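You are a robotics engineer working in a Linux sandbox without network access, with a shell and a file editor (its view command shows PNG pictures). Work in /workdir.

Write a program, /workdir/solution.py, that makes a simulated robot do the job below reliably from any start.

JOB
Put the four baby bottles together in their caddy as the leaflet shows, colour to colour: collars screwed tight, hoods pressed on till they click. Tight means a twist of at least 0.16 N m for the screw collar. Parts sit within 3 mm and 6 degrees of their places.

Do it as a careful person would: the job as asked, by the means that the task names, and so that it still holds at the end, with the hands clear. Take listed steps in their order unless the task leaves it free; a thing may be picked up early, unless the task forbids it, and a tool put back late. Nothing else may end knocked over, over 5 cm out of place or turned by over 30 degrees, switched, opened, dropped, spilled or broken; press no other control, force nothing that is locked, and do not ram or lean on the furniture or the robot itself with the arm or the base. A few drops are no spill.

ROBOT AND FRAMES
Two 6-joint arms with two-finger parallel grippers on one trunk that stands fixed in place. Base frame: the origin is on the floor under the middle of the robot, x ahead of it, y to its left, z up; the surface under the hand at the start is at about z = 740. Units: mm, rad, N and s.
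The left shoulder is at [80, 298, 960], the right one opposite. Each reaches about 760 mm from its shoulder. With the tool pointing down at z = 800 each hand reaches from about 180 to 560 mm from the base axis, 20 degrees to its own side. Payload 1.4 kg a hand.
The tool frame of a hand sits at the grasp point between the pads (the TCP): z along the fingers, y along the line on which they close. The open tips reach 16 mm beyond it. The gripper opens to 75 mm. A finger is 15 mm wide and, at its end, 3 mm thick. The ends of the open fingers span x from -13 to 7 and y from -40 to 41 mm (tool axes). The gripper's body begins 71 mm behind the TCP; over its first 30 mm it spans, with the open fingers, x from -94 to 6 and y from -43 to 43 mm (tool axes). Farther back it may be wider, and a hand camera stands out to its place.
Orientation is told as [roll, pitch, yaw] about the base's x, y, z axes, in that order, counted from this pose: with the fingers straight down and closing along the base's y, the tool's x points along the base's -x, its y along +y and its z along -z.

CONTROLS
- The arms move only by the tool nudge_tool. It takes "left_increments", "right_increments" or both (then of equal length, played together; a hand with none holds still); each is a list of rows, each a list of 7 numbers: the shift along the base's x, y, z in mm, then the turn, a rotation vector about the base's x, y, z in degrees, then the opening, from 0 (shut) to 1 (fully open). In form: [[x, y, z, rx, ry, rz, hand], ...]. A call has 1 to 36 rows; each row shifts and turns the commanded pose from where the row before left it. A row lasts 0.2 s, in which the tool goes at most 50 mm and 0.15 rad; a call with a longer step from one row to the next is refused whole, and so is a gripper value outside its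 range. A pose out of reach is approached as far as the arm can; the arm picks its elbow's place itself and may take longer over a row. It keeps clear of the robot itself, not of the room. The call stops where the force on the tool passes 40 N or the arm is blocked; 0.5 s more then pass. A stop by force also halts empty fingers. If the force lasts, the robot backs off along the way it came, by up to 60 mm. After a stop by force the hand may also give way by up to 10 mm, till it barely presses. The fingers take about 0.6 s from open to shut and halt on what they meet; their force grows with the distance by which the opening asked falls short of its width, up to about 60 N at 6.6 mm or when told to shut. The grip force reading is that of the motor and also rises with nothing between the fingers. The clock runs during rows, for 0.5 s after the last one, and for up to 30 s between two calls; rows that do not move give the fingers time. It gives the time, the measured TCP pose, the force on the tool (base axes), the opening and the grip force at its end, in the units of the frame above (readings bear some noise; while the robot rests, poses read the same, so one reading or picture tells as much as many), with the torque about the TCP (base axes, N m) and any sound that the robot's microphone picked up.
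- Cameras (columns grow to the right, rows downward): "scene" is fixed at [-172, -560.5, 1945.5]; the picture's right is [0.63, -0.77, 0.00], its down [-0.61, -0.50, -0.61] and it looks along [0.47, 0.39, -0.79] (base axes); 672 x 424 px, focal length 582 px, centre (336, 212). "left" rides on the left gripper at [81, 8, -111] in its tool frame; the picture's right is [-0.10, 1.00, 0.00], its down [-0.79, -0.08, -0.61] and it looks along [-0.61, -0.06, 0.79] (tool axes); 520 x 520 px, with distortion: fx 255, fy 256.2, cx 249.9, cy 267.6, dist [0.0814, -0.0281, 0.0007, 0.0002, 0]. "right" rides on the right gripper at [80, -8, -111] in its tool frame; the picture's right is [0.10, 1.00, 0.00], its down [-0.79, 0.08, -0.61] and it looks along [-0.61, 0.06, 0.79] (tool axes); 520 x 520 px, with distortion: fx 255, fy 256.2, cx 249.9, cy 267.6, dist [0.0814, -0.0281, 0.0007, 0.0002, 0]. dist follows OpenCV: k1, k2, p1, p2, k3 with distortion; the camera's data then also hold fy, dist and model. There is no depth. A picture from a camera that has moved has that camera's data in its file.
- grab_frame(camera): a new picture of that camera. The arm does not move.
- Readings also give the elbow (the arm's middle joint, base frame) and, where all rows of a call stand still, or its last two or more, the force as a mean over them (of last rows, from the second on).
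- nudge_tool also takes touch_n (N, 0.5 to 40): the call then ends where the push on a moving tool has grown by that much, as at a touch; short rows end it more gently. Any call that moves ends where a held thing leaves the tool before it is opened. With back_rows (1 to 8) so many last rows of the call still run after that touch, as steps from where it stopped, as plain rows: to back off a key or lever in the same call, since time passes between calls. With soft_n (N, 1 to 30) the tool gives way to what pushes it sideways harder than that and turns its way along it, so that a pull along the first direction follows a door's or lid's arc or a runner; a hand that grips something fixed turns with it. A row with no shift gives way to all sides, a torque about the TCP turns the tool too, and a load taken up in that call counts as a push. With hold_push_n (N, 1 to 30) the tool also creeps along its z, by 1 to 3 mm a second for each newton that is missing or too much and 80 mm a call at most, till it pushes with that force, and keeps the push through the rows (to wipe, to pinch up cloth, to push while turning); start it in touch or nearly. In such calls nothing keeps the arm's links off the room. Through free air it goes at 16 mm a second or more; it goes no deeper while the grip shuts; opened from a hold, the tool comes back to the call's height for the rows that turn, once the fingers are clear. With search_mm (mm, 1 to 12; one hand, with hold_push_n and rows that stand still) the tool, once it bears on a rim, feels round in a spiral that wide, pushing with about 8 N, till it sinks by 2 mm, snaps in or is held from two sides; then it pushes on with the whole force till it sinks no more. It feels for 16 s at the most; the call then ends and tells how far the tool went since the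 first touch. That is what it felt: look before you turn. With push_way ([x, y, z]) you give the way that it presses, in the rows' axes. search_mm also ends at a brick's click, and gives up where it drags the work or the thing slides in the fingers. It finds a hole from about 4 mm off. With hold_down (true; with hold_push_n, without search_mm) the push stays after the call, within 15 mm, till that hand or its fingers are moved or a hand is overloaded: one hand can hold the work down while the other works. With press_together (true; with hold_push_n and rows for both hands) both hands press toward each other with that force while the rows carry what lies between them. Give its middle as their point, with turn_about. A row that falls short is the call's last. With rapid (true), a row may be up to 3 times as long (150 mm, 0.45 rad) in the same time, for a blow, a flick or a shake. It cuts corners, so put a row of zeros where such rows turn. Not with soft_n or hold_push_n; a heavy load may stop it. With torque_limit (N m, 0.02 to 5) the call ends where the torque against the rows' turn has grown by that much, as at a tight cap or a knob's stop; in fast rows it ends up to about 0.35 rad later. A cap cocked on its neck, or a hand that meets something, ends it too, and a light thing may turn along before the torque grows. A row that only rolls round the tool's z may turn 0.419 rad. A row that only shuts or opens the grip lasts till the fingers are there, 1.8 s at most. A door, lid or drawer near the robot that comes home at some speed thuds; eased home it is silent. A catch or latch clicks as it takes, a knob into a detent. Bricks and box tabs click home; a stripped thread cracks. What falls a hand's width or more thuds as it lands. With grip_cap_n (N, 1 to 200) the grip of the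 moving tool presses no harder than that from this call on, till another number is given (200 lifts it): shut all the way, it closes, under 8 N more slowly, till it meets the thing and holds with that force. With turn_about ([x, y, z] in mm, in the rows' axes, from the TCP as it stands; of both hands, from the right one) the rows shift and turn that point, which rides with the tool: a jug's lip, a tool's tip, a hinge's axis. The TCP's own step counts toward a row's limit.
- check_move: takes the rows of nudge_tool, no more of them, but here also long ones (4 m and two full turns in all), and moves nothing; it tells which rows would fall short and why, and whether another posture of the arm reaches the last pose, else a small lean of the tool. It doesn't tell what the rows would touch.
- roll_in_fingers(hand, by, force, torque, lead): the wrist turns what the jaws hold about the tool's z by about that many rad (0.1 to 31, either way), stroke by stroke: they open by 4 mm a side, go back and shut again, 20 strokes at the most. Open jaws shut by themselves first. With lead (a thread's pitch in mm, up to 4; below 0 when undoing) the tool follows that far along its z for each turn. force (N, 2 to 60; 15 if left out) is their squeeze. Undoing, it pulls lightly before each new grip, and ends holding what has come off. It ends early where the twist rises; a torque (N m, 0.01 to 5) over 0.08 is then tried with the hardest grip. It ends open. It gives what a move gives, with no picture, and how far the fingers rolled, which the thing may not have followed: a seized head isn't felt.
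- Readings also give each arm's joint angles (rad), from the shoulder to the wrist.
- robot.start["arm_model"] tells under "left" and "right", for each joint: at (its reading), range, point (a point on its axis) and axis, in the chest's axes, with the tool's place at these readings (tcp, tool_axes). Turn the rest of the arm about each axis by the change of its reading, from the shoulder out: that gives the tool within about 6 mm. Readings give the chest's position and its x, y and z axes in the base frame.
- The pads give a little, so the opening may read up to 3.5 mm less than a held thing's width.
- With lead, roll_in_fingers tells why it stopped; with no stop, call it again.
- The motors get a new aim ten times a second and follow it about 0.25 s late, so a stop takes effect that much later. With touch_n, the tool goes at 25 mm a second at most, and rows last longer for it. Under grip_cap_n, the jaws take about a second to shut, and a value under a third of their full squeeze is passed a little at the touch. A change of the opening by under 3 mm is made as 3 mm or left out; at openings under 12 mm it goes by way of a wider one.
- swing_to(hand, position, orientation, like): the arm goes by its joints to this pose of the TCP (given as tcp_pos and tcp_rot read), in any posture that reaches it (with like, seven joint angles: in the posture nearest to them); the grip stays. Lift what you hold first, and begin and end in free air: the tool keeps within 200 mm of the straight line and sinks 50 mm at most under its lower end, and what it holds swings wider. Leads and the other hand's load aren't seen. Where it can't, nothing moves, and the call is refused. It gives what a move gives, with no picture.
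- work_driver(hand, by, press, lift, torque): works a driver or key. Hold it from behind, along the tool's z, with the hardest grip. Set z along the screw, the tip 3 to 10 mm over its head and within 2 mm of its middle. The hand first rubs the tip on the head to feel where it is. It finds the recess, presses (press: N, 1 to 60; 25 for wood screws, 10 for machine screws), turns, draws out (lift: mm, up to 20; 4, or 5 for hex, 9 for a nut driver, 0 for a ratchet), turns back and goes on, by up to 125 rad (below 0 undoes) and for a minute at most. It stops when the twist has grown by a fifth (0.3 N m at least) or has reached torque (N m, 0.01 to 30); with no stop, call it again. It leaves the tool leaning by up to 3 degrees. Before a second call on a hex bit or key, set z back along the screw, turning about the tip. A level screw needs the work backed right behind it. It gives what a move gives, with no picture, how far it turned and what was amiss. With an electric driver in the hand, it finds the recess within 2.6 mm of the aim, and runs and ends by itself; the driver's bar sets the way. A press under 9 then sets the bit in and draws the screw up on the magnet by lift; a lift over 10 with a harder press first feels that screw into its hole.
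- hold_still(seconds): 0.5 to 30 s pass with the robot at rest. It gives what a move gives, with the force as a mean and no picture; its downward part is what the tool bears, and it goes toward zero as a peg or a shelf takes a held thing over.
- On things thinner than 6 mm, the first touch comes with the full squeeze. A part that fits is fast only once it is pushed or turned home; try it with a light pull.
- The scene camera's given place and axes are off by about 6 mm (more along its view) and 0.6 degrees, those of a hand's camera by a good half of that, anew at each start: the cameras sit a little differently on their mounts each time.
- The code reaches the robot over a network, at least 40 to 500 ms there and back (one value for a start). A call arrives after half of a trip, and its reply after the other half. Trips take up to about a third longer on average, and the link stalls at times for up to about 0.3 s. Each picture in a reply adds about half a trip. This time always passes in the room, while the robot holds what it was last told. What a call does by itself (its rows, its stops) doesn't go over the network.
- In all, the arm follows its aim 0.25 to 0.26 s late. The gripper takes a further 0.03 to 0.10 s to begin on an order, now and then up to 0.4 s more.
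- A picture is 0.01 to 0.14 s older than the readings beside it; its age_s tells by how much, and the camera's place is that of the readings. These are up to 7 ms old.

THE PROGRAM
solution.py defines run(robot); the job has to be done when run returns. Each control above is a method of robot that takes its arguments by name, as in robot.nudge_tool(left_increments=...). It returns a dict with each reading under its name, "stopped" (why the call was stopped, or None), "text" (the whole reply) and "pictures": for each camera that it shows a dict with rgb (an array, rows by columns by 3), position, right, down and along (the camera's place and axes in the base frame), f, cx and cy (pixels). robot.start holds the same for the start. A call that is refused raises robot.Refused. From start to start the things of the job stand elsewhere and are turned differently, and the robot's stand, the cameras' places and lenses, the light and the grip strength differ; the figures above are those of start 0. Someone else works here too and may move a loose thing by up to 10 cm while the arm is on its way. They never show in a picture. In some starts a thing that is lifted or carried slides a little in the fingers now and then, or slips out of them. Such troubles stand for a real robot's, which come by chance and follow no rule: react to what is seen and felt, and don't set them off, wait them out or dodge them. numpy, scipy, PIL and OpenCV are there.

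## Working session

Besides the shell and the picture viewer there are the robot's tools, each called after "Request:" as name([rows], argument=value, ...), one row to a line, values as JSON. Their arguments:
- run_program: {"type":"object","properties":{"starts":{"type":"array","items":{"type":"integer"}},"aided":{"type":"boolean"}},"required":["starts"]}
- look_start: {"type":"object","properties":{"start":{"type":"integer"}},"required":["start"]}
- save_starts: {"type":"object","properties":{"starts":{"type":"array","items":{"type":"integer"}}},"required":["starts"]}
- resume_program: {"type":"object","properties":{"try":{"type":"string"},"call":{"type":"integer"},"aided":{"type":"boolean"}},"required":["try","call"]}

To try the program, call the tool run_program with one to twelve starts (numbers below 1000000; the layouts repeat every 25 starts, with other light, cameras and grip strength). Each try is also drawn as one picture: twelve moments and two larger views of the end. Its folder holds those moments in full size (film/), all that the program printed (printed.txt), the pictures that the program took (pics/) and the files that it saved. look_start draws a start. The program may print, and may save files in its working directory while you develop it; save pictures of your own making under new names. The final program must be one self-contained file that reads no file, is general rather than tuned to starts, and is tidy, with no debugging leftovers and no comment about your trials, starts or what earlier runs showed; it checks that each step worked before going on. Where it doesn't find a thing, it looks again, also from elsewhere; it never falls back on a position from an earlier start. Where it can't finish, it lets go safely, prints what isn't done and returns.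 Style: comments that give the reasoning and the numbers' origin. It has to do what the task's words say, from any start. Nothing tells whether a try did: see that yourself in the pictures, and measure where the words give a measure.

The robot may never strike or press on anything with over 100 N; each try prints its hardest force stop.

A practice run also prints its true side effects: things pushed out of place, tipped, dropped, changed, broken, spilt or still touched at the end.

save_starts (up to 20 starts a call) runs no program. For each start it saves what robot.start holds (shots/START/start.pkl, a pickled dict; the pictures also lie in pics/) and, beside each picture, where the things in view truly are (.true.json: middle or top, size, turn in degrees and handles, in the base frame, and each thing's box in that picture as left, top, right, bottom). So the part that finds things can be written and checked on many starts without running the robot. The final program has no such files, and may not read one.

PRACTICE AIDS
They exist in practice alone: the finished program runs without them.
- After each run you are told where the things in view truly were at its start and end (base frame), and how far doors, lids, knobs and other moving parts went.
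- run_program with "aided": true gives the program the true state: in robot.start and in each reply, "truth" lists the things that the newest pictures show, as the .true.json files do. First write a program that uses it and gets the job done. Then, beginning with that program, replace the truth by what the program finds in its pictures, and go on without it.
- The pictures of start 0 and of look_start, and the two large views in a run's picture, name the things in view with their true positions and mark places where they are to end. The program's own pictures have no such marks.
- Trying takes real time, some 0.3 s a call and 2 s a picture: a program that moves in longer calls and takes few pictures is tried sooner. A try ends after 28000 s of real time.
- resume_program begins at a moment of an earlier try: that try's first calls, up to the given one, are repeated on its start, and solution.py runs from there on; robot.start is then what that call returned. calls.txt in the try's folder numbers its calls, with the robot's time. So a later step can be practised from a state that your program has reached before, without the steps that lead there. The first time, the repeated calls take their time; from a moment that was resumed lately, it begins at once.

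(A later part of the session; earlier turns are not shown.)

View /workdir/tmp/a.png

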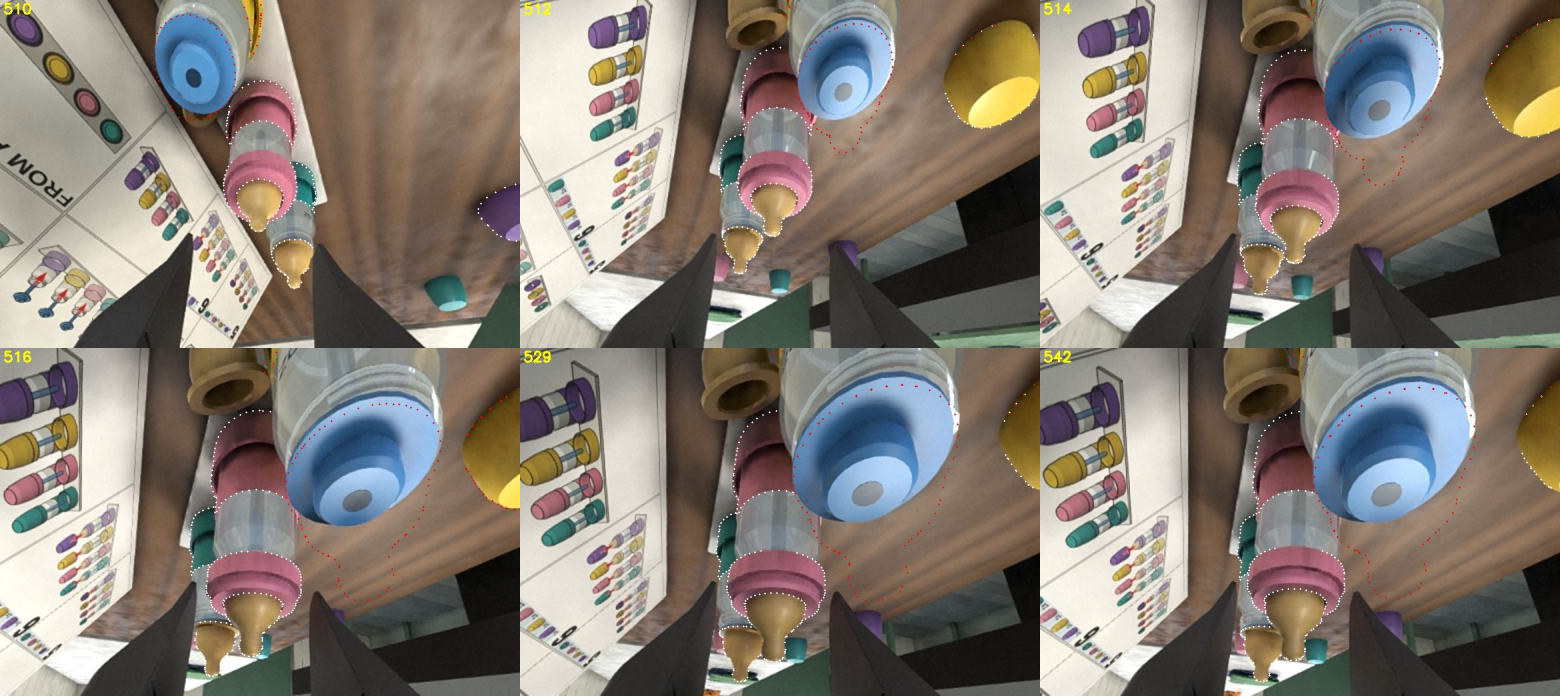

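```bash
cd /workdir && cat src/3_map.py src/4_room.py
```

```text
# --------------------------------------------------------------------------- the map

def skew(v):
    return np.array([[0, -v[2], v[1]], [v[2], 0, -v[0]], [-v[1], v[0], 0]])


def carried(arm):
    """How a point at this arm from a body's origin moves when the body shifts and turns."""
    return np.block([[np.eye(3), -skew(arm)], [np.zeros((3, 3)), np.eye(3)]])


def both(rotation):
    return np.kron(np.eye(2), rotation)


def spread(sideways, height, tilt, yaw=None):
    return np.diag(np.square([sideways, sideways, height, tilt, tilt, tilt if yaw is None else yaw]))


class Body:
    """A loose part, a cup, or a bottle with all that has been put on it."""

    def __init__(self, kind, colour, position, axis):
        self.kind, self.colour, self.position, self.axis = kind, colour, position, axis
        self.layers = [(kind, colour, 0.0)]
        self.placed = kind == "cup"                 # cups, and bottles in them, are never forgotten
        self.slot = None                            # its rows in the filter
        self.seen = self.missed = self.last = 0
        self.turned = 0                             # degrees, of a collar on its thread

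    @property
    def upright(self):
        return self.axis[2] > .9

    @property
    def span(self):
        """An upright vent's tube is inside the rack or a bottle."""
        return (-4.0, np.inf) if self.kind == "vent" and self.upright else WHOLE

    def in_view(self, camera):
        return (self.position - camera[:3, 3]) @ camera[:3, :3], self.axis @ camera[:3, :3]

    def solids(self, camera):
        return solids_of(self.layers, *self.in_view(camera), self.span)

    def rest_spread(self, sideways):
        if self.kind == "vent":                     # it may lean on something, or hang askew
            return spread(sideways, 2, .04) if self.upright else spread(sideways, 2, .06, sideways / 40)
        return spread(sideways, .4, .004) if self.upright else spread(sideways, 1.5, .04, sideways / 40)


class Map:
    """A Kalman filter over the errors of both arms' readings and the poses of all parts."""

    # An arm's unknowns, with how large they come: joint offsets; sag of joints 2 to 5 under
    # the hand's weight; play of joints 4 to 6; scale errors; a part of each joint's error
    # that changes from posture to posture; shift and turn of the shoulder; of the tool.
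    ARM = np.array([.006, .012, .012, .04, .02, .05, .012, .012, .03, .015, .005, .005, .005] + [.008] * 6
                   + [.0015, .002, .002, .003, .003, .003] + [5, 5, 4, .012, .015, .005] + [1.5] * 3 + [.008] * 3)
    PASSING = slice(19, 25)
    ROOM = 48                                       # bodies; the job has 24
    GATE = 30.0                                     # chi-square of 5 unknowns; passed once in 60000

    def __init__(self, mounts):
        self.mounts, self.looks = mounts, 0
        size = len(self.ARM)
        self.slots = {side: slice(i * size, (i + 1) * size) for i, side in enumerate(SIDE)}
        self.errors = {side: np.zeros(size) for side in SIDE}
        self.restart()

    def restart(self):
        """Forget the parts, and keep the arms' errors as a first guess only."""
        self.bodies, self.posture = [], {}
        self.covariance = np.diag(np.r_[self.ARM, self.ARM, np.zeros(6 * self.ROOM)] ** 2)

    # ---- the arms

    @staticmethod
    def joint_terms(side, q):
        tool, axes, points = chain(side, q)
        lever = (axes * cross(UP, apply(tool, np.array([[-44.0, 0, -110]])) - points)).sum(1)  # the hand's weight
        return np.hstack([np.eye(6), np.diag(lever / 300)[:, 1:5], np.diag(np.tanh(lever / 15))[:, 3:],
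                          np.diag(q - (0, .5, 1.5, 1, 1.57, 0)), np.eye(6)])

    @staticmethod
    def ends(side, x):
        stand = turn(x[28:31])
        return pose(stand, SHOULDER[side] + x[25:28] - stand @ SHOULDER[side]), pose(turn(x[34:37]), x[31:34])

    def tool(self, side, q, x=None):
        """Where the tool truly is when the joints read q; only roughly for many postures at once."""
        x = self.errors[side] if x is None else x
        stand, tip = self.ends(side, x)
        error = self.joint_terms(side, q) @ x[:25] if q.ndim == 1 else self.rough_error(x)
        return stand @ chain(side, q + error)[0] @ tip

    @staticmethod
    def rough_error(x):
        return x[:6] + np.r_[0, x[6:8], 0, 0, 0]

    def joints(self, side, poses):
        """The readings at which the tool truly has this pose; only roughly for many poses at once."""
        x = self.errors[side]
        stand, tip = self.ends(side, x)
        true = solve_chain(side, inverse(stand) @ poses @ inverse(tip))
        if true.ndim > 1 or np.isnan(true).any():
            return true - self.rough_error(x)
        q = true
        for _ in range(3):
            q = true - self.joint_terms(side, q) @ x[:25]
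        return q

    def camera(self, side, q, x=None):
        """The camera's pose, and how it moves with the arm's unknowns."""
        tool = self.tool(side, q, x)
        camera = tool @ self.mounts[side]
        eye = camera[:3, 3]
        return camera, np.hstack([levers(side, q, eye) @ self.joint_terms(side, q), carried(eye - SHOULDER[side]),
                                  carried(eye - tool[:3, 3]) @ both(tool[:3, :3])])

    # ---- the parts

    def add(self, body, covariance):
        used = [b.slot.start for b in self.bodies]
        free = [i for i in range(2 * len(self.ARM), len(self.covariance), 6) if i not in used]
        if not free:
            self.remove(min((b for b in self.bodies if not b.placed), key=lambda b: b.seen))
            return self.add(body, covariance)
        body.slot = slice(free[0], free[0] + 6)
        self.covariance[body.slot] = self.covariance[:, body.slot] = 0
        self.covariance[body.slot, body.slot] = covariance
        self.bodies.append(body)
        return body

    def remove(self, body):
        if body in self.bodies:
            self.bodies.remove(body)

    def loosen(self, body, covariance):
        self.covariance[body.slot, body.slot] += covariance

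    def relative(self, side, camera, motion, body, position):
        """How the body's pose in the camera's axes depends on all unknowns."""
        rows = np.zeros((6, len(self.covariance)))
        rows[:, body.slot] = np.eye(6)
        rows[:, self.slots[side]] = -carried(position - camera[:3, 3]) @ motion
        return both(camera[:3, :3].T) @ rows

    def correct(self, side, q, sightings):
        """Fold in sightings (body: Sighting), and return those that disagree with the rest."""
        sightings, rejected = dict(sightings), {}
        change, rounds = np.zeros(len(self.covariance)), 0
        while sightings:
            camera, motion = self.camera(side, q, self.errors[side] + change[self.slots[side]])
            rows, values = [], []
            for body, sighting in sightings.items():
                position, axis = body.position + change[body.slot][:3], turn(change[body.slot][3:]) @ body.axis
                rows.append(sighting.rows @ self.relative(side, camera, motion, body, position))
                values.append(sighting.misfit((position - camera[:3, 3]) @ camera[:3, :3], axis @ camera[:3, :3]))
            rows = np.vstack(rows)
            shared = self.covariance @ rows.T
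            weight = inverse(rows @ shared + np.eye(len(rows)))
            pull = weight @ (np.concatenate(values) + rows @ change)
            change, rounds = shared @ pull, rounds + 1
            if rounds < 2:
                continue
            # Each sighting's chi-square against what all the others say.
            misfit = [pull[i:i + 5] @ np.linalg.solve(weight[i:i + 5, i:i + 5], pull[i:i + 5]) for i in range(0, len(rows), 5)]
            if max(misfit) < self.GATE:
                self.covariance -= shared @ weight @ shared.T
                self.covariance = (self.covariance + self.covariance.T) / 2
                for name, slot in self.slots.items():
                    self.errors[name] = self.errors[name] + change[slot]
                for body in self.bodies:
                    body.position, body.axis = body.position + change[body.slot][:3], turn(change[body.slot][3:]) @ body.axis
                for body in sightings:
                    body.seen, body.missed, body.last = body.seen + 1, 0, self.looks
                break
            worst = list(sightings)[int(np.argmax(misfit))]
            rejected[worst], rounds = sightings.pop(worst), 0
        return rejected

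    def absorb(self, side, q, sightings):
        """Fold in sightings; a clear one that disagrees means that the part was moved."""
        moved = {body: s for body, s in self.correct(side, q, sightings).items() if s.support > .75 and s.count > 30}
        for body in moved:
            self.loosen(body, spread(4, 0, 0) if body.placed else body.rest_spread(25))
        self.correct(side, q, moved)

    def observe(self, side, q, view, in_hand=()):
        """Learn from one picture.  `in_hand` are the solids that the hand holds."""
        self.looks += 1
        # The passing part of the joints' errors is new after some 0.4 rad of travel.
        passing = np.arange(len(self.covariance))[self.slots[side]][self.PASSING]
        kept = np.exp(-norm(q - self.posture.get(side, q + 9)) / .4 - .03)
        self.covariance[passing] *= kept
        self.covariance[:, passing] *= kept
        self.covariance[passing, passing] += (1 - kept ** 2) * self.ARM[self.PASSING] ** 2
        self.errors[side][self.PASSING] *= kept
        self.posture[side] = q

        self.track(side, q, view, list(in_hand))
        if self.discover(side, q, view, list(in_hand)):
            self.track(side, q, view, list(in_hand))
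        self.forget(side, q, view, list(in_hand))

    def ahead(self, view, camera):
        """The bodies that may show in the picture, with their solids."""
        found = {}
        for body in self.bodies:
            solids = body.solids(camera)
            pixels = view.project(np.array([s.middle for s in solids]))
            if min(s.middle[2] for s in solids) > 30 and ((pixels > -50) & (pixels < (570, ROWS + 30))).all(1).any():
                found[body] = solids
        return found

    def track(self, side, q, view, in_hand):
        camera, motion = self.camera(side, q)
        ahead, sightings = self.ahead(view, camera), {}
        for body in ahead:
            position, axis = body.in_view(camera)
            if body.last == self.looks or norm(position) > 620:
                continue
            rows = self.relative(side, camera, motion, body, body.position)
            covariance = 4 * rows @ self.covariance @ rows.T + spread(2, 2, .02)
            reach = 3 + 1.5 * np.sqrt(covariance[0, 0] + covariance[1, 1]) * view.focal[0] / norm(position)
            others = in_hand + [s for other, solids in ahead.items() if other is not body for s in solids]
            sighting = sight(view, body.layers, position, axis, others, covariance, reach, body.span)
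            if sighting:
                sightings[body] = sighting
        self.absorb(side, q, sightings)

    def discover(self, side, q, view, in_hand):
        """Look for parts in the colours that the known parts do not account for."""
        camera, motion = self.camera(side, q)
        known = in_hand + [s for body, solids in self.ahead(view, camera).items()
                           if body.last == self.looks or body.placed and body.seen > 3 for s in solids]
        taken = view.blank()
        for solid in known:
            solid.paint(view, taken)
        taken = grow(taken, 2)
        own = self.slots[side]
        doubt = np.sqrt(np.diag(motion @ self.covariance[own, own] @ motion.T)[3:5].max())
        sightings = {}
        for colour in KINDS:
            count, labels, stats, _ = cv2.connectedComponentsWithStats(view.masks[colour] & (1 - (taken | view.hidden)))
            for label in np.flatnonzero(stats[1:, cv2.CC_STAT_AREA] >= 90) + 1:
                found = recognise(view, camera, colour, (labels == label).astype(np.uint8), 1 - taken, known, doubt)
                if not found:
                    continue
                body, sighting = found
                near = [b for b in self.bodies if (b.kind, b.colour) == (body.kind, colour) and b.last < self.looks
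                        and b not in sightings and b.axis @ body.axis > .8
                        and norm(b.position - body.position) < 30 + 800 * doubt]
                if near:
                    body = min(near, key=lambda b: norm(b.position - body.position))
                else:
                    self.add(body, body.rest_spread(40))
                sightings[body] = sighting
        self.absorb(side, q, sightings)
        for body in sightings:
            if not body.seen:
                self.remove(body)
        return any(body.last == self.looks for body in sightings)

    def forget(self, side, q, view, in_hand):
        """Drop parts whose place is in plain sight and empty."""
        camera, _ = self.camera(side, q)
        ahead = self.ahead(view, camera)
        for body, solids in ahead.items():
            if body.last == self.looks or body.placed and body.seen > 3 or norm(solids[0].middle) > 520:
                continue
            shape = solids[0].template(view)
            for other in in_hand + [s for b, more in ahead.items() if b is not body for s in more]:
                if norm(other.middle) < norm(solids[0].middle) + 15 and norm(other.middle - solids[0].middle) > 20:
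                    other.paint(view, shape, 0)
            area = int(shape.sum())
            if area > 120 and (shape & view.masks[body.colour]).sum() < .25 * area:
                body.missed += 1
                bare = (shape & view.wood & (1 - view.masks["tan"])).sum() > .6 * area
                if bare or body.missed > min(body.seen, 3):
                    self.remove(body)


def recognise(view, camera, colour, blob, free, others, doubt):
    """The part, lying on the table in one of its ways, that best explains a blob of colour.

    `doubt` is how far (rad) the camera's tilt may be off.  Gives a Body and its Sighting, or None.
    """
    eye, rotation = camera[:3, 3], camera[:3, :3]

    def on_level(pixels, height):
        rays = view.rays(pixels) @ rotation.T
        return eye + rays * ((height - eye[2]) / np.minimum(rays[..., 2:], -.05))

    def middle(mask):
        moments = cv2.moments(mask, True)
        return np.array([moments["m10"], moments["m01"]]) / max(moments["m00"], 1), moments["m00"]

    centre, area = middle(blob)
    guesses = []
    for kind in KINDS[colour]:
        for tilt, height in RESTS[kind]:
            offset = (-15 if tilt else 4) if kind == "vent" else PROFILES[kind][1:-1, 1].mean()
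            level = TABLE + height + offset * np.cos(np.radians(tilt))
            spot = on_level(centre, level)
            if (spot[:2] < WORK_AREA[0]).any() or (spot[:2] > WORK_AREA[1]).any() or norm(spot - eye) > 600:
                continue
            axes = [np.cos(np.radians(tilt)) * UP]
            if tilt % 180:                          # a lying part: along the blob, either way round
                flat = on_level(np.argwhere(blob)[::3, ::-1], level)[:, :2]
                ways = np.linalg.eigh(np.cov(flat.T))[1].T[::-1][:1 if kind == "vent" else 2]
                axes = [axes[0] + sign * np.sin(np.radians(tilt)) * np.r_[way, 0] for way in ways for sign in (1, -1)]
            for axis in axes:
                body = Body(kind, colour, spot - offset * axis, axis)
                for _ in range(3):                  # slide it till its pixels' middle is the blob's
                    shape = body.solids(camera)[0].template(view) & free
                    own_centre, own_area = middle(shape)
                    if not .4 < own_area / area < 2.5:
                        break
                    body.position = body.position + spot - on_level(own_centre, level)
                else:
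                    guesses.append(((shape & blob).sum() / (shape | blob).sum(), body))
    best, best_score = None, .5
    for overlap, body in sorted(guesses, key=lambda guess: -guess[0])[:2]:
        if overlap < .45:
            continue
        covariance = body.rest_spread(8) + spread(0, 1.5 + 300 * doubt, .02 + doubt)
        covariance = both(rotation.T) @ covariance @ both(rotation)
        sighting = sight(view, body.layers, *body.in_view(camera), others, covariance, 6, body.span)
        if sighting and sighting.support > .65 and sighting.count >= 22:
            shape = solids_of(body.layers, sighting.position, sighting.axis, body.span)[0].template(view) & free
            score = sighting.support * (shape & blob).sum() / max(1, (shape | blob).sum())
            if score > best_score:
                best, best_score = (body, sighting), score
    return best


# --------------------------------------------------------------------------- free space

CELL, CORNER, CELLS = 2.5, np.array([100.0, -720.0]), (340, 576)
RACK_HEIGHT = 76.0
PLATE = np.array([(-168, -40), (168, -40), (168, 40), (-168, 40)])     # the caddy's base, 7.5 thick


def cells_of(points):
    """Row and column of the top-down grid for points in the room."""
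    index = np.rint((points[..., :2] - CORNER) / CELL).astype(int)
    return np.clip(index[..., 0], 0, CELLS[0] - 1), np.clip(index[..., 1], 0, CELLS[1] - 1)


def footprint(points, canvas=None, value=1):
    canvas = np.zeros(CELLS, np.uint8) if canvas is None else canvas
    fill(canvas, ((points[..., :2] - CORNER) / CELL).reshape(-1, 2)[:, ::-1], value)
    return canvas


def distance_to(mask):
    return np.minimum(cv2.distanceTransform(1 - mask.astype(np.uint8), cv2.DIST_L2, 5), 1000) * CELL


def widened(mask, margin):
    """The mask grown by a margin in mm, or shrunk by a negative one."""
    return distance_to(mask) <= margin if margin > 0 else distance_to(mask == 0) > -margin


def caddy_pose(cups):
    """The caddy's middle and heading (its x runs along the cups), from the cups' positions."""
    way = (np.arange(4) - 1.5) @ cups
    return pose(about(2, np.arctan2(way[1], way[0])), np.r_[cups.mean(0)[:2], TABLE])


def plate_of(caddy):
    return apply(caddy, np.c_[PLATE, np.zeros(4)])


def rings_of(layers, position, axis, count=16):
    """For each solid of a body, the points of its profile's circles."""
    angles = np.linspace(0, 2 * np.pi, count, endpoint=False)
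    for solid in solids_of(layers, position, axis):
        radius, height = solid.profile[1:-1].T[..., None]
        yield apply(solid.pose, np.stack([radius * np.cos(angles), radius * np.sin(angles), height + 0 * angles], -1))


class Ground:
    """The white things on the table that are no parts: the drying rack and the leaflet's board.

    A cell is clear of them once bare wood has been seen through it, at the table's level or at
    the level of the rack's top.
    """

    def __init__(self):
        self.points = np.stack(np.meshgrid(*(CORNER[i] + CELL * np.arange(CELLS[i]) for i in (0, 1)), indexing="ij"), -1)
        self.wood, self.pale = np.zeros((2, 2) + CELLS, bool)
        self.plates = np.zeros(CELLS, np.uint8)     # wherever the caddy's white base has stood
        self.table = np.ones(CELLS, bool)

    def carve(self, view, camera, solids):
        covered = view.blank()
        for solid in solids:
            solid.paint(view, covered)
        usable = 1 - grow(covered, 3)
        wood, pale = (1 - grow(1 - view.wood, 1)) & usable, view.pale & usable
        for level, height in enumerate((3, RACK_HEIGHT - 4)):
            rows, columns = np.nonzero(self.table & ~self.wood[0] & ~self.wood[level])
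            points = apply(inverse(camera), np.c_[self.points[rows, columns], np.full(len(rows), TABLE + height)])
            pixels = view.project(points)
            seen = view.shows(pixels) & (points[:, 2] > 30) & (norm(points) < 650)
            x, y = np.rint(pixels[seen]).astype(int).T
            self.wood[level, rows[seen], columns[seen]] |= wood[y, x] > 0
            self.pale[level, rows[seen], columns[seen]] |= pale[y, x] > 0

    def outline_table(self):
        _, labels, stats, _ = cv2.connectedComponentsWithStats(widened(self.wood[0], -15).astype(np.uint8))
        self.table = widened(footprint(self.points[labels == 1 + stats[1:, cv2.CC_STAT_AREA].argmax()]), 5)

    def heights(self):
        white = self.pale[0] & ~self.wood[0] & self.table & ~widened(self.plates, 8)
        solid = widened(widened(white, 8), -8)
        # Only the board is over 110 mm across.  It faces the robot and leans back by some 40 degrees.
        board = solid & widened(widened(solid, -55), 80)
        rack = widened(widened(white & ~self.wood[1] & ~board, -7), 9)
        depth = np.cumsum(widened(board, 3), 0) * CELL
        ramp = np.minimum(24 * np.ceil(1.5 * depth / 24), 240) * (depth > 0)
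        return np.maximum(ramp, RACK_HEIGHT * rack).astype(np.uint8)


def hand_points(side, width):
    """Points over the hand's surface (tool axes), the fingers' first, and how many those are."""
    fingers = []
    for z in (16, 8, 0, -11, -23, -37, -52, -67):
        back, thick = -7.5 - .645 * (16 - z), np.interp(z, (-67, -52, -15, 16), (23, 22, 6, 3))
        for sign in (-1, 1):
            fingers += [(x, sign * (width / 2 + thick), z) for x in np.linspace(back, 7.5, 3 if z > -30 else 4)]
            fingers += [(x, sign * width / 2, z) for x in (back, 7.5)]
    body = [(x, y, z) for x in (-94, -69, -44, -19, 6) for y in (-43, -14, 14, 43) for z in (-71, -101)]
    wrist = [(-44 + r * np.cos(a), r * np.sin(a), z) for r, z in ((36, -130), (42, -160), (42, -195))
             for a in np.arange(8) * np.pi / 4]
    camera = apply(MOUNT[side], np.array([(x, y, z) for x in (-21, 0, 21) for y in (-21, 21) for z in (1, -24)], float))
    return np.vstack([fingers, body, wrist, camera, [(45, 0, -125), (15, 0, -125)]]), len(fingers)


class Room:
    """The distance to the nearest obstacle, up to FAR, for any point over the table."""

    FAR, LAYER = 30, 3.0

    def __init__(self, fixed, bodies, caddy, shunned):
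        self.shunned = shunned
        pieces = [(np.array([(x, y) for x in (0, 135) for y in (-190, 190)]), 220)]     # the robot's trunk
        if caddy is not None:
            pieces.append((plate_of(caddy), 8))
        for body in bodies:
            for rings in rings_of(body.layers, body.position, body.axis):
                pieces += [(pair, pair[..., 2].max() - TABLE) for pair in map(np.vstack, zip(rings, rings[1:]))]
        drawn = np.zeros(CELLS, np.uint8)
        for points, top in sorted(pieces, key=lambda piece: piece[1]):
            footprint(points, drawn, int(np.clip(4 * round(top / 4), 4, 252)))
        self.heights = np.maximum(fixed, drawn)
        levels = np.flatnonzero(np.bincount(self.heights.ravel()))[1:]
        beside = [np.minimum(distance_to(self.heights >= level), self.FAR).astype(np.uint8) for level in levels]
        self.field = np.full((int((240 + self.FAR) / self.LAYER) + 2,) + CELLS, self.FAR, np.uint8)
        for index, layer in enumerate(self.field):
            for level, distance in zip(levels, beside):
                above = max(index * self.LAYER - level, 0)
                if above < self.FAR:
                    np.minimum(layer, cv2.LUT(distance, np.hypot(np.arange(256), above).clip(0, 255).astype(np.uint8)), layer)
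                if above == 0:
                    break

    def distance(self, points):
        layer = np.clip(np.rint((points[..., 2] - TABLE) / self.LAYER).astype(int), 0, len(self.field) - 1)
        return self.field[(layer, *cells_of(points))].astype(float)

    def clearance(self, side, tools, width, load=None):
        """The least distance from the hand (and its load) to anything, for each tool pose."""
        points, fingers = hand_points(side, width)
        points = apply(tools, points if load is None else np.vstack([points, load]))
        height = points[..., 2] - TABLE
        height[..., :fingers] *= 4                  # the fingers have to work 3 mm over the table
        least = np.minimum(self.distance(points), height).min(-1)
        # The robot keeps five balls round the hand out of a box round its stand (fitted to check_move's
        # answers).  It goes by its readings, so 10 mm are added.
        core = apply(tools, np.array([(0, 0, 0), (-44, 0, -85), (-90, 0, -85), (80, 0, -110), -WRIST]))
        barred = norm(np.maximum(abs(core) - (165, 406, 848), 0)) < np.add((15, 75, 46, 18, 40), 10)
        return np.where(barred.any(-1), -1, least)
```

```bash
cd /workdir && cat src/5_arm.py src/6_plan.py
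```

```text
# --------------------------------------------------------------------------- moving an arm

# Measured by pressing on the table: each joint is a spring (N m per rad) that stays short of
# its aim by a band of friction (rad).  A call stops as blocked at 0.175 rad off the aim.
STIFFNESS = np.array([80.0, 80, 80, 10, 10, 10])
FRICTION = np.array([2.7, 7.5, 4.5, 4.0, 4.2, 4.0]) / 1000
MOST_BEND = .157
# An aim that rocks ever less leaves each joint in the middle of its band.  The first swing goes up.
ROCKING = np.outer([2.2, -1.9, 1.6, -1.3, 1, -.7, 0], FRICTION * (1, -1, 1, -1, 1, 1))
OPEN = 75.0


class Trouble(Exception):
    """A step did not work out; the job looks at what is there and plans anew."""


def bend(side, q, press):
    """How far past q the joints have to aim for the tool to press down with this force."""
    return -levers(side, q)[..., 2, :] / 1000 * press / STIFFNESS


def most_press(side, q):
    with np.errstate(divide="ignore"):
        return ((MOST_BEND - FRICTION) / abs(bend(side, q, 1.0))).min(-1)


def margins(q):
    """How far each joint is from the end of its range; below 0 where there is no posture."""
    return np.nan_to_num(np.minimum(q - LOW, HIGH - q), nan=-1)


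def between(start, goal, count):
    shares = np.arange(1, count + 1)[:, None] / count
    return pose(turn(shares * turn_of(goal[:3, :3] @ start[:3, :3].T)) @ start[:3, :3],
                start[:3, 3] + shares * (goal[:3, 3] - start[:3, 3]))


def gap(a, b):
    """The distance and the angle between poses."""
    return norm(a[..., :3, 3] - b[..., :3, 3]), norm(turn_of(a[..., :3, :3] @ np.swapaxes(b[..., :3, :3], -1, -2)))


class Arm:
    """One arm, moved in true coordinates as the map has them."""

    def __init__(self, robot, side, world, shunned):
        self.robot, self.side, self.world, self.shunned = robot, side, world, shunned
        self.read(robot.start)
        self.aim, self.aim_known = self.q, False    # the posture that the motors are asked for
        self.sag, self.pushed = np.zeros(6), np.zeros(6)
        self.opening, self.load, self.parked = OPEN, None, False
        self.back = None                            # the way out, while the fingers are round something

    def read(self, reply):
        self.q = np.delete(np.array(reply[self.side + "_joint angles"], float), 2)
        self.width, self.said = reply[self.side + "_grip_width"], reply["text"]

    @property
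    def tool(self):
        return self.world.tool(self.side, self.q)

    def play(self, aims, **options):
        """Send the motors through these postures, one to a row.  Gives why it stopped, if it did."""
        aims = np.clip(aims, LOW + (.01, .01, .13, .01, .01, .01), HIGH - .01)
        steps = [self.aim]
        for aim in aims:                            # a row goes 50 mm and 0.15 rad at the most
            distance, angle = gap(*chain(self.side, np.array([steps[-1], aim]))[0])
            steps += list(np.linspace(steps[-1], aim, 2 + int(max(distance / 45, angle / .135)))[1:])
        tools = chain(self.side, np.array(steps))[0]
        turns = turn_of(tools[1:, :3, :3] @ np.swapaxes(tools[:-1, :3, :3], 1, 2))
        rows = np.c_[np.diff(tools[:, :3, 3], axis=0), np.degrees(turns), np.full(len(turns), self.opening / OPEN)]
        self.parked = False
        for first in range(0, len(rows), 36):
            reply = self.robot.nudge_tool(**{self.side + "_increments": rows[first:first + 36].tolist()}, **options)
            self.read(reply)
            if reply["stopped"] or "out of reach" in self.said:
                # The robot then aims at where the hand is, and no longer where the rows left it.
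                self.aim, self.aim_known, self.pushed = self.q, False, np.zeros(6)
                return reply["stopped"] or "out of reach"
            self.aim = steps[min(first + 36, len(rows))]
        return None

    def follow(self, path, press=0.0, **options):
        """Make the joints read along a path, pressing down with `press` (a number, or one for each step)."""
        goal, slack, aims = self.q, self.aim - self.q - self.pushed, []
        for q, force in zip(path, np.broadcast_to(press, len(path))):
            moving = abs(q - goal) > .0016          # one step of the joints' encoders
            slack = np.where(moving, self.sag + FRICTION * np.sign(q - goal), slack)
            goal, self.pushed = np.where(moving, q, goal), bend(self.side, q, force)
            aims.append(goal + slack + self.pushed)
        return self.play(aims, **options)

    def joints(self, tools):
        path = np.array([self.world.joints(self.side, tool) for tool in tools])
        if (margins(path) < (.01, .01, .12, .01, .01, .01)).any():
            raise Trouble("a place is out of reach")
        return path

    def must(self, stop):
        if stop:
            self.shunned.append(self.tool)
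            raise Trouble(f"the {self.side} arm stopped: {stop}")

    def straight(self, goal, step):
        """The postures on a straight way to a pose, `step` mm to a row."""
        distance, angle = gap(self.tool, goal)
        return self.joints(between(self.tool, goal, 1 + int(max(distance / step, angle / .06))))

    def line(self, goal, step=10.0):
        self.must(self.follow(self.straight(goal, step)))

    def near(self, goal, sideways, height):
        error = self.tool[:3, 3] - goal[:3, 3]
        return norm(error[:2]) < sideways and abs(error[2]) < height and gap(self.tool, goal)[1] < .015

    def settle(self, goal, sideways=1.3, height=1.3, step=8.0):
        """Go to a pose through free air, and try again till the readings agree.  Each try scatters by 0.6 mm."""
        for _ in range(5):
            if self.near(goal, sideways, height):
                break
            path = self.straight(goal, step)
            self.must(self.play(np.vstack([path, path[-1] + ROCKING]) + self.sag))
            self.sag = np.clip(self.sag + .5 * (path[-1] - self.q), -.02, .02)

    def leave(self):
        """Draw the fingers off what they are round, as far as the arm can."""
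        back, self.back = self.back, None
        if back is None:
            return
        shifts = np.array([.05, .12, .22, .35, .5, .67, .84, 1])[:, None] * back + 2 * UP
        path = np.array([self.world.joints(self.side, tool) for tool in shifted(self.tool, shifts)])
        path = path[np.cumprod((margins(path) > (.01, .01, .12, .01, .01, .01)).all(1)) > 0]
        if len(path):
            self.follow(path)

    def relax(self):
        """Take the strain out of the arm, so that it does not jump when the fingers open."""
        self.pushed = np.zeros(6)
        self.play([self.q + self.sag])

    def open(self, width):
        self.opening = min(width, OPEN)
        self.play([self.aim])

    def shut(self, force):
        self.opening = 0.0
        self.play([self.aim], grip_cap_n=force)

    def find_aim(self):
        """Rows are steps from the last aim, which is only roughly known at the start and after a stop."""
        tool = chain(self.side, self.q)[0]
        try:
            self.read(self.robot.swing_to(
                hand=self.side, position=tool[:3, 3].tolist(), like=np.insert(self.q, 2, 0).tolist(),
                orientation=Rotation.from_matrix(tool[:3, :3] @ DOWN).as_euler("xyz").tolist()))
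        except self.robot.Refused:
            return
        self.aim, self.aim_known = solve_chain(self.side, tool), True

    def route(self, goal, room):
        """Postures from here to the goal: up, across and down, as low as the room allows."""
        load = self.load.points() if self.load else np.zeros((0, 3))
        width = max(self.width, self.opening)
        points = np.vstack([hand_points(self.side, width)[0], load])
        ends = np.array([self.q, goal])
        lowest = apply(self.world.tool(self.side, ends), points)[..., 2].min(1) - TABLE
        best, best_lack = None, np.inf
        for level in (0, 70, 105, 135, 165, 195, 225, 255, 290):
            corners = [ends[0], *(raised(q, max(0, level - low)) for q, low in zip(ends, lowest)), ends[1]]
            path = np.vstack([np.linspace(a, b, 2 + int(abs(b - a).max() / .015)) for a, b in zip(corners, corners[1:])])
            tools = self.world.tool(self.side, path)
            clear = room.clearance(self.side, tools, width, load)
            distance, angle = gap(tools[1:], tools[:-1])
            way = np.r_[0, np.cumsum(np.maximum(distance, 290 * np.maximum(angle, abs(np.diff(path, axis=0)).max(1))))]
            # 25 mm from everything, but for the two ends, which may lie nearer to things.
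            wanted = np.minimum.reduce([np.full(len(way), 25), clear[0] - 3 + way / 8, clear[-1] - 3 + (way[-1] - way) / 8])
            lack = (wanted - clear).max()
            if lack < best_lack - 2:
                best, best_lack = (path, way), lack
            if lack <= 0:
                break
        path, way = best
        marks = [0.0]                               # 34 mm to a row, easing in and out
        while marks[-1] < way[-1]:
            marks.append(marks[-1] + min(34, 10 + .6 * marks[-1], 5 + .4 * (way[-1] - marks[-1])))
        return np.stack([np.interp(marks[1:] or marks, way, column) for column in path.T], 1)

    def travel(self, goal, room):
        """Go through free air to a posture."""
        self.must(self.follow(self.route(goal, room)))
        if not self.aim_known:
            self.find_aim()

    def park(self, room):
        """Wait high up at the arm's own side, out of the other's way."""
        if not self.parked:
            self.opening = OPEN
            self.travel(np.array([-.87, .05, 1.7, 1.25, np.pi / 2, 0]), room)
            self.parked = True


# --------------------------------------------------------------------------- grips and plans

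class Grip:
    """A way to take a part: the fingers close square to its axis, and may lean and spin about it.

    `height` is where the pads' lowest corner comes on the part.  `leans` (degrees) is the range of
    the angle between the fingers and the axis; above 0 the camera's side goes down.  Under -48 the
    finger's wide back would come lower than its tip.  `width` is the opening that the grip reads.
    """

    def __init__(self, height, leans, opening, width, force, depth=8.0, fits=True):
        self.height, self.opening, self.width, self.force, self.fits = height, opening, width, force, fits
        self.depth = depth                          # the axis crosses the pads so far past the TCP
        self.leans = np.radians(np.concatenate([np.arange(a, b + 1, 6) for a, b in zip(leans[::2], leans[1::2])]))

    def tools(self, position, axis, spins):
        """The tool's poses for all leans (rows) and spins (columns)."""
        rotation = about(1, -self.leans) @ DOWN
        level = self.height + (16 - self.depth) * abs(np.cos(self.leans)) + 7.5 * abs(np.sin(self.leans))
        own = pose(rotation, level[:, None] * UP - self.depth * rotation[..., 2])
        return along(position, axis) @ pose(about(2, spins), np.zeros(3)) @ own[:, None]


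# The second grips of the vent (its tube) and the teat (its nipple) serve only to fetch them.
GRIPS = {"bottle": [Grip(55, (-48, 78), 75, 52.8, 25)],
         "vent": [Grip(2.7, (-48, 84), 36, 23.4, 15), Grip(-42, (-126, -60, 84, 126), 28, 8.5, 15, 11, fits=False)],
         "teat": [Grip(4.5, (-48, 66), 52, 28.5, 10), Grip(26, (30, 72), 34, 9, 8, 10, fits=False)],
         "collar": [Grip(3, (-48, 60), 72, 52.5, 25)],
         "hood": [Grip(5, (-48, 66), 72, 53, 20)]}
SPINS = np.radians(np.arange(0, 360, 7.5))
STANDOFF = 60.0                                     # from here the fingers are clear of any part that they will take
RELAY = 3.0                                         # what it costs to set a part down on the way


class Choices:
    """All ways for one arm to take one grip at one place, with what each costs (inf: impossible).

    `shifts` are further places, relative to this one, that the hand has to get to with the part.
    """

    def __init__(self, world, room, side, grip, position, axis, shifts=(), spins=SPINS):
        self.side, self.grip = side, grip
        self.tools = grip.tools(position, axis, spins)
        self.q = world.joints(side, self.tools)
        self.cost = np.full(self.tools.shape[:2], np.inf)
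        self.back = np.zeros(self.tools.shape[:2] + (3,))
        index = np.nonzero((margins(self.q) > 0).all(-1))
        if not len(index[0]):
            return
        tools = self.tools[index]

        def strain(tools, ease=0):
            """Near a joint's end the arm cannot correct its aim, and near things it must not err."""
            left = margins(world.joints(side, tools))
            elbow, rest = left[:, 2], np.delete(left, 2, 1).min(1)
            clear = room.clearance(side, tools, grip.opening)
            cost = (np.maximum(.6 - elbow, 0) / .3) ** 2 + (np.maximum(.2 - rest, 0) / .15) ** 2
            cost += (np.maximum(12 + ease - clear, 0) / 5) ** 2
            return np.where((elbow > .2) & (rest > .05) & (clear >= 3), cost, np.inf)

        cost = np.max([strain(shifted(tools, shift)) for shift in [np.zeros(3), *shifts]], 0)
        keep = np.isfinite(cost)
        index, tools, cost = tuple(i[keep] for i in index), tools[keep], cost[keep]
        # The hand comes and goes along its fingers, where the camera keeps the part in view, or else upright.
        backs = np.array([unit(UP / 2 - tools[:, :3, 2]), UP + 0 * tools[:, :3, 2]]) * STANDOFF
        extra = np.array([np.maximum(strain(shifted(tools, back / 2)), strain(shifted(tools, back))) for back in backs])
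        extra[1] += .8
        self.back[index] = backs[extra.argmin(0), np.arange(len(tools))]
        eyes = apply(shifted(tools, self.back[index] / 2), MOUNT[side][None, :3, 3])
        view = room.distance(eyes + np.linspace(.15, .75, 7)[:, None] * (position + 10 * UP - eyes)).min(1)
        self.cost[index] = (np.maximum(cost, extra.min(0)) + 1.2 * (view < 4) + .08 * self.q[index][:, 5] ** 2
                            + .5 * np.arccos(-tools[:, 2, 2].clip(-1, 1)) ** 2
                            + grip.fits * .4 * (grip.leans[index[0]] - .25) ** 2)
        for tool in room.shunned:
            distance, angle = gap(tools, tool)
            self.cost[index] += 3 * ((distance < 25) & (angle < .4))


class Station:
    """A place where a part is, or could be put, with the cheapest way there for each arm, grip and lean."""

    def __init__(self, world, room, kind, position, axis, shifts, base=None):
        self.position, self.axis, self.shifts = position, axis, shifts
        self.base = base                            # the cup or bottle, if this is a seat
        self.choices = [Choices(world, room, side, grip, position, axis, shifts) for side in SIDE for grip in GRIPS[kind]]
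        self.options = [(choices, lean) for choices in self.choices for lean in range(len(choices.cost))]
        self.cost = np.concatenate([c.cost.min(1) + (np.inf if base and not c.grip.fits else 0) for c in self.choices])

    def best(self, option):
        """The tool's pose, and the shift that takes it clear of the part."""
        choices, lean = self.options[option]
        spin = choices.cost[lean].argmin()
        return choices.tools[lean, spin], choices.back[lean, spin]


class Hop:
    """Taking a part at one station and putting it down at another, in one grip."""

    def __init__(self, body, source, target):
        self.body, self.source, self.target = body, source, target
        self.option = (source.cost + target.cost).argmin()
        choices, _ = source.options[self.option]
        self.side, self.grip = choices.side, choices.grip
        self.take, self.put = source.best(self.option), target.best(self.option)


def cheapest(source, target, stops):
    """The cost of the best way with up to two stops, and the station that it goes to first."""
    cost, first = (source.cost + target.cost).min(), target
    if stops:
        costs = np.array([stop.cost for stop in stops])
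        onward = (costs + target.cost).min(1) + RELAY
        onward = np.minimum(onward, ((costs[:, None] + costs).min(2) + onward).min(1) + RELAY)
        total = (costs + source.cost).min(1) + onward
        if total.min() < cost:
            cost, first = total.min(), stops[total.argmin()]
    return cost, first


def aimed(tool, inside, position, axis):
    """The pose nearest to `tool` in which a part, lying in the hand as `inside`, is at this place."""
    rotation = turn(swing(tool[:3, :3] @ inside[1], axis)) @ tool[:3, :3]
    return pose(rotation, position - rotation @ inside[0])


class Load:
    """A part in the hand, and how it lies there (tool axes)."""

    def __init__(self, body, hop, tool):
        self.body, self.grip, self.option = body, hop.grip, hop.option
        position, axis = body.in_view(tool)
        self.position, self.axis = position * (1, 0, 1), unit(axis * (1, 0, 1))    # the fingers centre it
        self.trust(1)

    def trust(self, looseness):
        """Take the present pose as the one to expect.  A part slides along the pads and pivots between them."""
        self.anchor = self.position, self.axis
        lever = carried(self.position - (0, 0, self.grip.depth))
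        self.covariance = lever @ np.diag(np.square([1.2 * looseness, .4, 1.2 * looseness, .015, .04 * looseness, .015])) @ lever.T

    @property
    def inside(self):
        return self.position, self.axis

    def points(self):
        return np.vstack([rings.reshape(-1, 3) for rings in rings_of(self.body.layers, *self.inside, count=8)])

    def in_view(self, mount):
        return (self.position - mount[:3, 3]) @ mount[:3, :3], self.axis @ mount[:3, :3]

    def check(self, view, mount, width, others):
        """Measure how the part lies in the hand.  False if it is not seen there."""
        into, span = both(mount[:3, :3].T), WHOLE
        if self.body.kind == "teat" and self.grip.fits:
            # It is 33.8 mm wide at rest; the pads give 1.9 mm.  Its nipple is lost in the hand's shadow.
            view, span = view.squeezed(mount, min(1, (width + 1.9) / 33.8)), (-1, 16)
        wide = into @ (9 * self.covariance + spread(.5, .5, .01)) @ into.T
        sighting = sight(view, self.body.layers, *self.in_view(mount), others, wide, 9, span)
        if not sighting:
            return False
        if span != WHOLE:                           # the squeezed outline is only roughly known
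            sighting.rows, sighting.values = sighting.rows / 2, sighting.values / 2
        rows = sighting.rows @ into
        for looseness in (1, 6):
            self.position, self.axis = self.anchor
            if looseness > 1:                       # it has slid
                self.trust(looseness)
            misfit = sighting.misfit(*self.in_view(mount))
            pull = np.linalg.solve(rows @ self.covariance @ rows.T + np.eye(5), misfit)
            change = self.covariance @ rows.T @ pull
            self.position, self.axis = self.position + change[:3], turn(change[3:]) @ self.axis
            if misfit @ pull < 20:
                break
        if looseness > 1:
            self.trust(1.5)
        return True
```

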